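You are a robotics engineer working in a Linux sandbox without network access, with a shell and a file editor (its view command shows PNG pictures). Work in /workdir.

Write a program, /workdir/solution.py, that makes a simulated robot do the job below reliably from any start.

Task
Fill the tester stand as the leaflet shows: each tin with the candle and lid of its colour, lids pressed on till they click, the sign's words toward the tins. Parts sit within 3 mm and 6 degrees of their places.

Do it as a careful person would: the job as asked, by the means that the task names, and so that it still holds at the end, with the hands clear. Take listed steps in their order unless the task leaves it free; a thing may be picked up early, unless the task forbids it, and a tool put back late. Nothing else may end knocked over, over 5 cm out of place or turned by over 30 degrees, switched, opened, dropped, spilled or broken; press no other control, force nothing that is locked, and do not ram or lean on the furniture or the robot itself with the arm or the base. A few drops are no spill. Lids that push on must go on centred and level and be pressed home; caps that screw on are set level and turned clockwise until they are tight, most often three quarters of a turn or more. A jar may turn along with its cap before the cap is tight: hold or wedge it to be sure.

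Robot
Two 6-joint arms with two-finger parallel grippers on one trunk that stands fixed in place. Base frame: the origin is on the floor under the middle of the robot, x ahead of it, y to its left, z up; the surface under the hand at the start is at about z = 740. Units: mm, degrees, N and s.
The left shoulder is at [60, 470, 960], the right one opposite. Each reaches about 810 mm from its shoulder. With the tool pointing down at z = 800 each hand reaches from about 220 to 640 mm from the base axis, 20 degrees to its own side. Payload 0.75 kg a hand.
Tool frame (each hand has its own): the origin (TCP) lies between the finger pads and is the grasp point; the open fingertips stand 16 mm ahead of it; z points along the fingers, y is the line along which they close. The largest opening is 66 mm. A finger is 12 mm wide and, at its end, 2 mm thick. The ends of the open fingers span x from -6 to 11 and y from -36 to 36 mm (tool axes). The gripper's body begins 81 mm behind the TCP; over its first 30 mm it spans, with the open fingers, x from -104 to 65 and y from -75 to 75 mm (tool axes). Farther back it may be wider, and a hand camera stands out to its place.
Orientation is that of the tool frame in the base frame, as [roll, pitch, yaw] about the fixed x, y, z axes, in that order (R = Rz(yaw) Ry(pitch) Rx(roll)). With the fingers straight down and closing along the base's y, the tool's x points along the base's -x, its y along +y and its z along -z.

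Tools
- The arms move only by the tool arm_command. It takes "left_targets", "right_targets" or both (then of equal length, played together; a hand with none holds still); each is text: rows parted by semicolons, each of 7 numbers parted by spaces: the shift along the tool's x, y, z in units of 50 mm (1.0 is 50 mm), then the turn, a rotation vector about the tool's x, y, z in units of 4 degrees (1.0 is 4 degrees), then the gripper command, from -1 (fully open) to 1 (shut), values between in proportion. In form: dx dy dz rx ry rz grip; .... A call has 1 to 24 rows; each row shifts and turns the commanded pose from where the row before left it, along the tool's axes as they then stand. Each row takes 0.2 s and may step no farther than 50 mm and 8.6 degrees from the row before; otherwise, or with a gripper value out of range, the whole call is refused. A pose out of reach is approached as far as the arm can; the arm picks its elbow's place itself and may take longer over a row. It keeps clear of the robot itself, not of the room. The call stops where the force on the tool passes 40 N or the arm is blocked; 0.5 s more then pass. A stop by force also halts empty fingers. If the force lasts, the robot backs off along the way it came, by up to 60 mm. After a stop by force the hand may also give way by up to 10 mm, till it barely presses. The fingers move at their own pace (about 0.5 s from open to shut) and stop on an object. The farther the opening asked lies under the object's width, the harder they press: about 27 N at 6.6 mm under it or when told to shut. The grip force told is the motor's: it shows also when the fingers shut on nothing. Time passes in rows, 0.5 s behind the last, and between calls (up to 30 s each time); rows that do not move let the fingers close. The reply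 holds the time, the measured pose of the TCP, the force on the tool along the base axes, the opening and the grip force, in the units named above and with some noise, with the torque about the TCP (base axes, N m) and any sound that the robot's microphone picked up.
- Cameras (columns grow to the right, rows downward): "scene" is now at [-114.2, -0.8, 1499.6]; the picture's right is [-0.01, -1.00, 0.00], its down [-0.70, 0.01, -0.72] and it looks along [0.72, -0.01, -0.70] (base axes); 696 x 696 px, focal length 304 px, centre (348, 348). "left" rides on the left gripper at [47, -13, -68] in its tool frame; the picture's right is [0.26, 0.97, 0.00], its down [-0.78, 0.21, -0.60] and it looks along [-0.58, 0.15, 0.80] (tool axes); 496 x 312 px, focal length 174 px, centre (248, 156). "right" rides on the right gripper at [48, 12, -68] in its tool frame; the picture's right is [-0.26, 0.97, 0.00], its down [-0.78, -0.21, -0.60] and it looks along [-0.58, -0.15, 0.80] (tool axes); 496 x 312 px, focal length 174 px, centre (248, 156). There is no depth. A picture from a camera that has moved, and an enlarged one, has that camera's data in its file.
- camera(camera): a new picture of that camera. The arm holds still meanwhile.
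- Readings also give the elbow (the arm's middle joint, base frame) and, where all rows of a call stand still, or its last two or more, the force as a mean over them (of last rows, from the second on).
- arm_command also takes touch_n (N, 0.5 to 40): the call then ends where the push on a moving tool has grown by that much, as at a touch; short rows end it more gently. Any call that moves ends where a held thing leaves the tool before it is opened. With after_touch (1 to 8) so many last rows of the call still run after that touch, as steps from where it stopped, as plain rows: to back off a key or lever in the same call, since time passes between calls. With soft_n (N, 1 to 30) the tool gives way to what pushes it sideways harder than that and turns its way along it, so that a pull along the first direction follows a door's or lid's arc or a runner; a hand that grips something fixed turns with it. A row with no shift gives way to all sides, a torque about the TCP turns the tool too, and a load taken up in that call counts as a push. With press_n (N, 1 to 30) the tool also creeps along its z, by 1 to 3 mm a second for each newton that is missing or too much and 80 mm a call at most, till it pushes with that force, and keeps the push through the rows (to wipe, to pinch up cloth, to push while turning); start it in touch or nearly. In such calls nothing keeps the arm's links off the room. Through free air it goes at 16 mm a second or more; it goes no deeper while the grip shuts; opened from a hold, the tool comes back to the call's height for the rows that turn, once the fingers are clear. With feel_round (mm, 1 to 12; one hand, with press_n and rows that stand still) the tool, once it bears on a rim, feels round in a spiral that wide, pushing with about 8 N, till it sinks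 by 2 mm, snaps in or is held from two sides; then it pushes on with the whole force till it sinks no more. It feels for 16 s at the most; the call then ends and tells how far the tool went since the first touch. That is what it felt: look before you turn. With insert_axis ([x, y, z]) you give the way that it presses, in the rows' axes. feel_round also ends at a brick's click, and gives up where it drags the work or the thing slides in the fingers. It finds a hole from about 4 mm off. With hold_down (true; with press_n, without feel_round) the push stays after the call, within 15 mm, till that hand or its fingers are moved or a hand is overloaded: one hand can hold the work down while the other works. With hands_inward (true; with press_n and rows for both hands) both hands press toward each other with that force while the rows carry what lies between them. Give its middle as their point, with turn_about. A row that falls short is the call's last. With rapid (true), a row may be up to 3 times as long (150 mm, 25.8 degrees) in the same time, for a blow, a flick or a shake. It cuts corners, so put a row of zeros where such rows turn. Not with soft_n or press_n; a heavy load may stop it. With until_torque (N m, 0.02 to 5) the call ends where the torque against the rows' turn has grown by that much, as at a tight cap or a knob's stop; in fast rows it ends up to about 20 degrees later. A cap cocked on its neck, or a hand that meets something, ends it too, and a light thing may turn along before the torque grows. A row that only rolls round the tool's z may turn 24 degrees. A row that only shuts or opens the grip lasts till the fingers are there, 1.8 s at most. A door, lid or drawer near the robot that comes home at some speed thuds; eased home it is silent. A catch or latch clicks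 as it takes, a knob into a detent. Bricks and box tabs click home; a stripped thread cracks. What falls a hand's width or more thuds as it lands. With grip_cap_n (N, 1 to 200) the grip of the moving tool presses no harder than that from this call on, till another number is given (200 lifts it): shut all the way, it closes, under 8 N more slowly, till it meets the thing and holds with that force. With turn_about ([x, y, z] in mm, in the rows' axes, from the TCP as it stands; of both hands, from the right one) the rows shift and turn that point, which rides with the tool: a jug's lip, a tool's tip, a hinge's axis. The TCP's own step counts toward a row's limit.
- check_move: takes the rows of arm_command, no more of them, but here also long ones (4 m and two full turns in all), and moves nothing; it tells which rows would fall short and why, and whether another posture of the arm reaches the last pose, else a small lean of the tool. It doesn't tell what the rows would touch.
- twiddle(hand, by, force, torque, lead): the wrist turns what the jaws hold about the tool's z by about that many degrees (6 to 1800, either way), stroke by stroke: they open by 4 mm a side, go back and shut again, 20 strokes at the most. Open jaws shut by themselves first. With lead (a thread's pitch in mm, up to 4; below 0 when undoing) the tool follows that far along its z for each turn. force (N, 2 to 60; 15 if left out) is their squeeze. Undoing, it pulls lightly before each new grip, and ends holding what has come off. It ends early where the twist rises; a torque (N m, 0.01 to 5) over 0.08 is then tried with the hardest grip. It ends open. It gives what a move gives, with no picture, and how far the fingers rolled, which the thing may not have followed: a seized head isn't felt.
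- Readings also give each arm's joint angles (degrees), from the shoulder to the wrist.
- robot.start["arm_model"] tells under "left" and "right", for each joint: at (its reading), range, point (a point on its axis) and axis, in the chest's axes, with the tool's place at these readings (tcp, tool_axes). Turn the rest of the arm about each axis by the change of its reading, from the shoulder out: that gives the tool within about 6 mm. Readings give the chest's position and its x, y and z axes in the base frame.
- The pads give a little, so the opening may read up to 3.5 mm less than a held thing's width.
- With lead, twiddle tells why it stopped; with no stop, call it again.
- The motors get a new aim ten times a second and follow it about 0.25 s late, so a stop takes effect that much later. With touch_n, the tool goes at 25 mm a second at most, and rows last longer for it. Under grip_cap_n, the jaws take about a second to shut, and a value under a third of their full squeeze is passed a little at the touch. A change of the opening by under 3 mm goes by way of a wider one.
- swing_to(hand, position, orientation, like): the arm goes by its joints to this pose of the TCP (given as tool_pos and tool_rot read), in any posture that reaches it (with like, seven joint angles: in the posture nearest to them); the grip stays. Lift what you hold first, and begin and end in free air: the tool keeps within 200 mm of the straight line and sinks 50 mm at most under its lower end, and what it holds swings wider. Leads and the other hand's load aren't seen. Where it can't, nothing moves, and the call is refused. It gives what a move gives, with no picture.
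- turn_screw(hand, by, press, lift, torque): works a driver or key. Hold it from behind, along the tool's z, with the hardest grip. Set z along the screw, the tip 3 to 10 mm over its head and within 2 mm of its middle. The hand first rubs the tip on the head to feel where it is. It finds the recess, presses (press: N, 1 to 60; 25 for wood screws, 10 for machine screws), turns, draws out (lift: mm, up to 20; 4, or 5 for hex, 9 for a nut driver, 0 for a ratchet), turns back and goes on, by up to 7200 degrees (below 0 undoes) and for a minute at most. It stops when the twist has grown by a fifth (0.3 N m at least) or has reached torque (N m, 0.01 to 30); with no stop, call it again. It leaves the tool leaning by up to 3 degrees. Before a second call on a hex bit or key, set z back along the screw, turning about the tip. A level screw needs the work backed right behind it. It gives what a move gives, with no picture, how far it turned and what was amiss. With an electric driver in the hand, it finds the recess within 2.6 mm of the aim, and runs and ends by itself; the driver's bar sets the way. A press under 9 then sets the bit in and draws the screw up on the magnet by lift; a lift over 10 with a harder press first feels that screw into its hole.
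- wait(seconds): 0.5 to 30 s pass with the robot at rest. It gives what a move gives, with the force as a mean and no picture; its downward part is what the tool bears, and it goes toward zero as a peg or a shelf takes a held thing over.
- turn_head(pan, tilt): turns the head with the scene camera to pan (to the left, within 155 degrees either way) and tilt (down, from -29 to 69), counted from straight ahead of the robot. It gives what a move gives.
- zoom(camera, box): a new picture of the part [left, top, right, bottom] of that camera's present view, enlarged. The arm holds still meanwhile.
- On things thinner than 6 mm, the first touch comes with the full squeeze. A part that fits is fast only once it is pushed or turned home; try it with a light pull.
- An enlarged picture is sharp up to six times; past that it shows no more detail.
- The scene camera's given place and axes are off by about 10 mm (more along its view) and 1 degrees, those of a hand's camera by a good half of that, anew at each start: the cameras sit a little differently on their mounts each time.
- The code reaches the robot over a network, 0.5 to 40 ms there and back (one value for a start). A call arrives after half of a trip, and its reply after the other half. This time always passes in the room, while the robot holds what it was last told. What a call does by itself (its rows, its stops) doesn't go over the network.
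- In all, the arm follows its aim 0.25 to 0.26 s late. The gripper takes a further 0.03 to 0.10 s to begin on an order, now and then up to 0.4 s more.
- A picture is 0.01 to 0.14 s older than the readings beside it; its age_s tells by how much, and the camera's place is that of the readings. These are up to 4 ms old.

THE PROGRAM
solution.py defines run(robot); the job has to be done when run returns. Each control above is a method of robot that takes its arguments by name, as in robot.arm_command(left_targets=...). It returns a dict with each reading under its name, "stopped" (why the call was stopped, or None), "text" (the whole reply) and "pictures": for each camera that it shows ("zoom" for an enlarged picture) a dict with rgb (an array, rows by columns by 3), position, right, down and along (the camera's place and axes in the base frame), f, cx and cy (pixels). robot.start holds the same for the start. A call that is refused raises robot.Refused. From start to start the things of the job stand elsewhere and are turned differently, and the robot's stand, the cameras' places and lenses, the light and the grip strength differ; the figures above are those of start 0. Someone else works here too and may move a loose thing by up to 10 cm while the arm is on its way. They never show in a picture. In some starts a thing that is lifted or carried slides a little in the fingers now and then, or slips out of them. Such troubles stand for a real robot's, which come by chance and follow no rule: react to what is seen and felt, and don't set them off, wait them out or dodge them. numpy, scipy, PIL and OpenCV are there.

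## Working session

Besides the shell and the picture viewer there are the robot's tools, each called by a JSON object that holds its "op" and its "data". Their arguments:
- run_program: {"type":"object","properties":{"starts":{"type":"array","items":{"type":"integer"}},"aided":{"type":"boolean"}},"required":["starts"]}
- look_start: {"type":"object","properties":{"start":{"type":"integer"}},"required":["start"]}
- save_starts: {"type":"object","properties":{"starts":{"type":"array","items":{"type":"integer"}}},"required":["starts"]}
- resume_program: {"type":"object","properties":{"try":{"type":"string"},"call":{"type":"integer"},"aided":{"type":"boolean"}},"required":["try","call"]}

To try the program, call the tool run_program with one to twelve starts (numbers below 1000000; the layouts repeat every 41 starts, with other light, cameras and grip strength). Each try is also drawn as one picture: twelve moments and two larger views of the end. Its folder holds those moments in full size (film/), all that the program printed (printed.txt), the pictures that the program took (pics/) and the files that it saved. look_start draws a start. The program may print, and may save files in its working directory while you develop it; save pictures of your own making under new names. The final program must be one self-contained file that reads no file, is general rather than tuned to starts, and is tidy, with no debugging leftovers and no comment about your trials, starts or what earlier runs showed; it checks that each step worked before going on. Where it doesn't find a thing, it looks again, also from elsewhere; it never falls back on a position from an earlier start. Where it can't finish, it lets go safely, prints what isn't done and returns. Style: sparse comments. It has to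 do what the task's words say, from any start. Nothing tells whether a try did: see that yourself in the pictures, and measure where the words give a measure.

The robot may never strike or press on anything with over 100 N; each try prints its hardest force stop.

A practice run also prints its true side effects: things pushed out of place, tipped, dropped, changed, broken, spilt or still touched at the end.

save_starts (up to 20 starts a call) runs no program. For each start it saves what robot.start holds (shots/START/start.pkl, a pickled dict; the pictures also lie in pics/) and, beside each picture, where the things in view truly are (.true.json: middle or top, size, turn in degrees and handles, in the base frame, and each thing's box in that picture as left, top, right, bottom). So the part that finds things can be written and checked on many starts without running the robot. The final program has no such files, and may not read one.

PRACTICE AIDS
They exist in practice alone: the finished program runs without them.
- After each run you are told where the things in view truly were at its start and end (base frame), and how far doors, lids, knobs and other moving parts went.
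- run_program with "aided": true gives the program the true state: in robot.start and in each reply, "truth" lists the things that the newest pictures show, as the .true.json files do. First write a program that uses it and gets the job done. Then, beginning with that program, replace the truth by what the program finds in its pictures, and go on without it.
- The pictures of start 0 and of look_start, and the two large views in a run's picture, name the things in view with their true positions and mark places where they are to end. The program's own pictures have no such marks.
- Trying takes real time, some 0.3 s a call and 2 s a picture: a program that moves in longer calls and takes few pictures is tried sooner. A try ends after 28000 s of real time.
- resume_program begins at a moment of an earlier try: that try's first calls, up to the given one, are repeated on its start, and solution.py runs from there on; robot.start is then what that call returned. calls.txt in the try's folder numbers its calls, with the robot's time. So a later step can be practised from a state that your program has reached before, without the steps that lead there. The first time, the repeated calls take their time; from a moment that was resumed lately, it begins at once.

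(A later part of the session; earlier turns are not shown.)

View /workdir/dev/m.png

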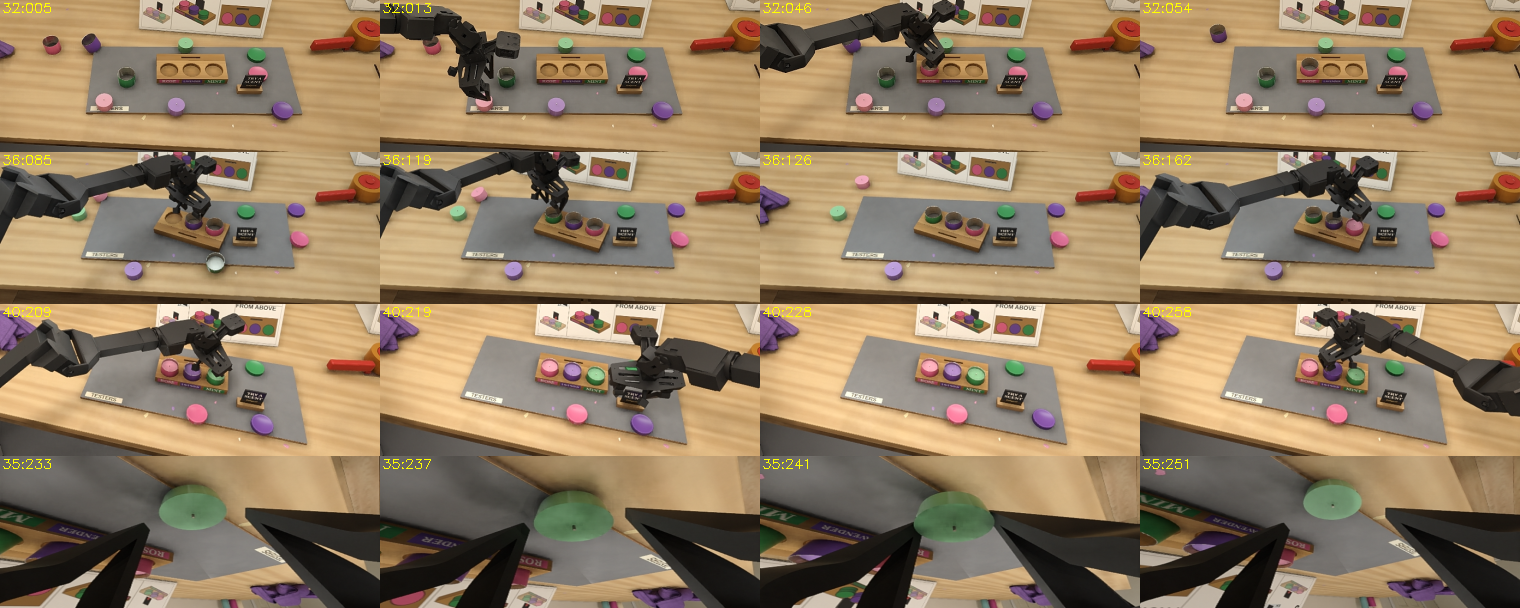

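```bash
cd /workdir; md5sum solution.py runs/045_start40/solution.py
```

```text
fe5cc9881a26661dd0e2255f00e2c29e  solution.py
fe5cc9881a26661dd0e2255f00e2c29e  runs/045_start40/solution.py
```

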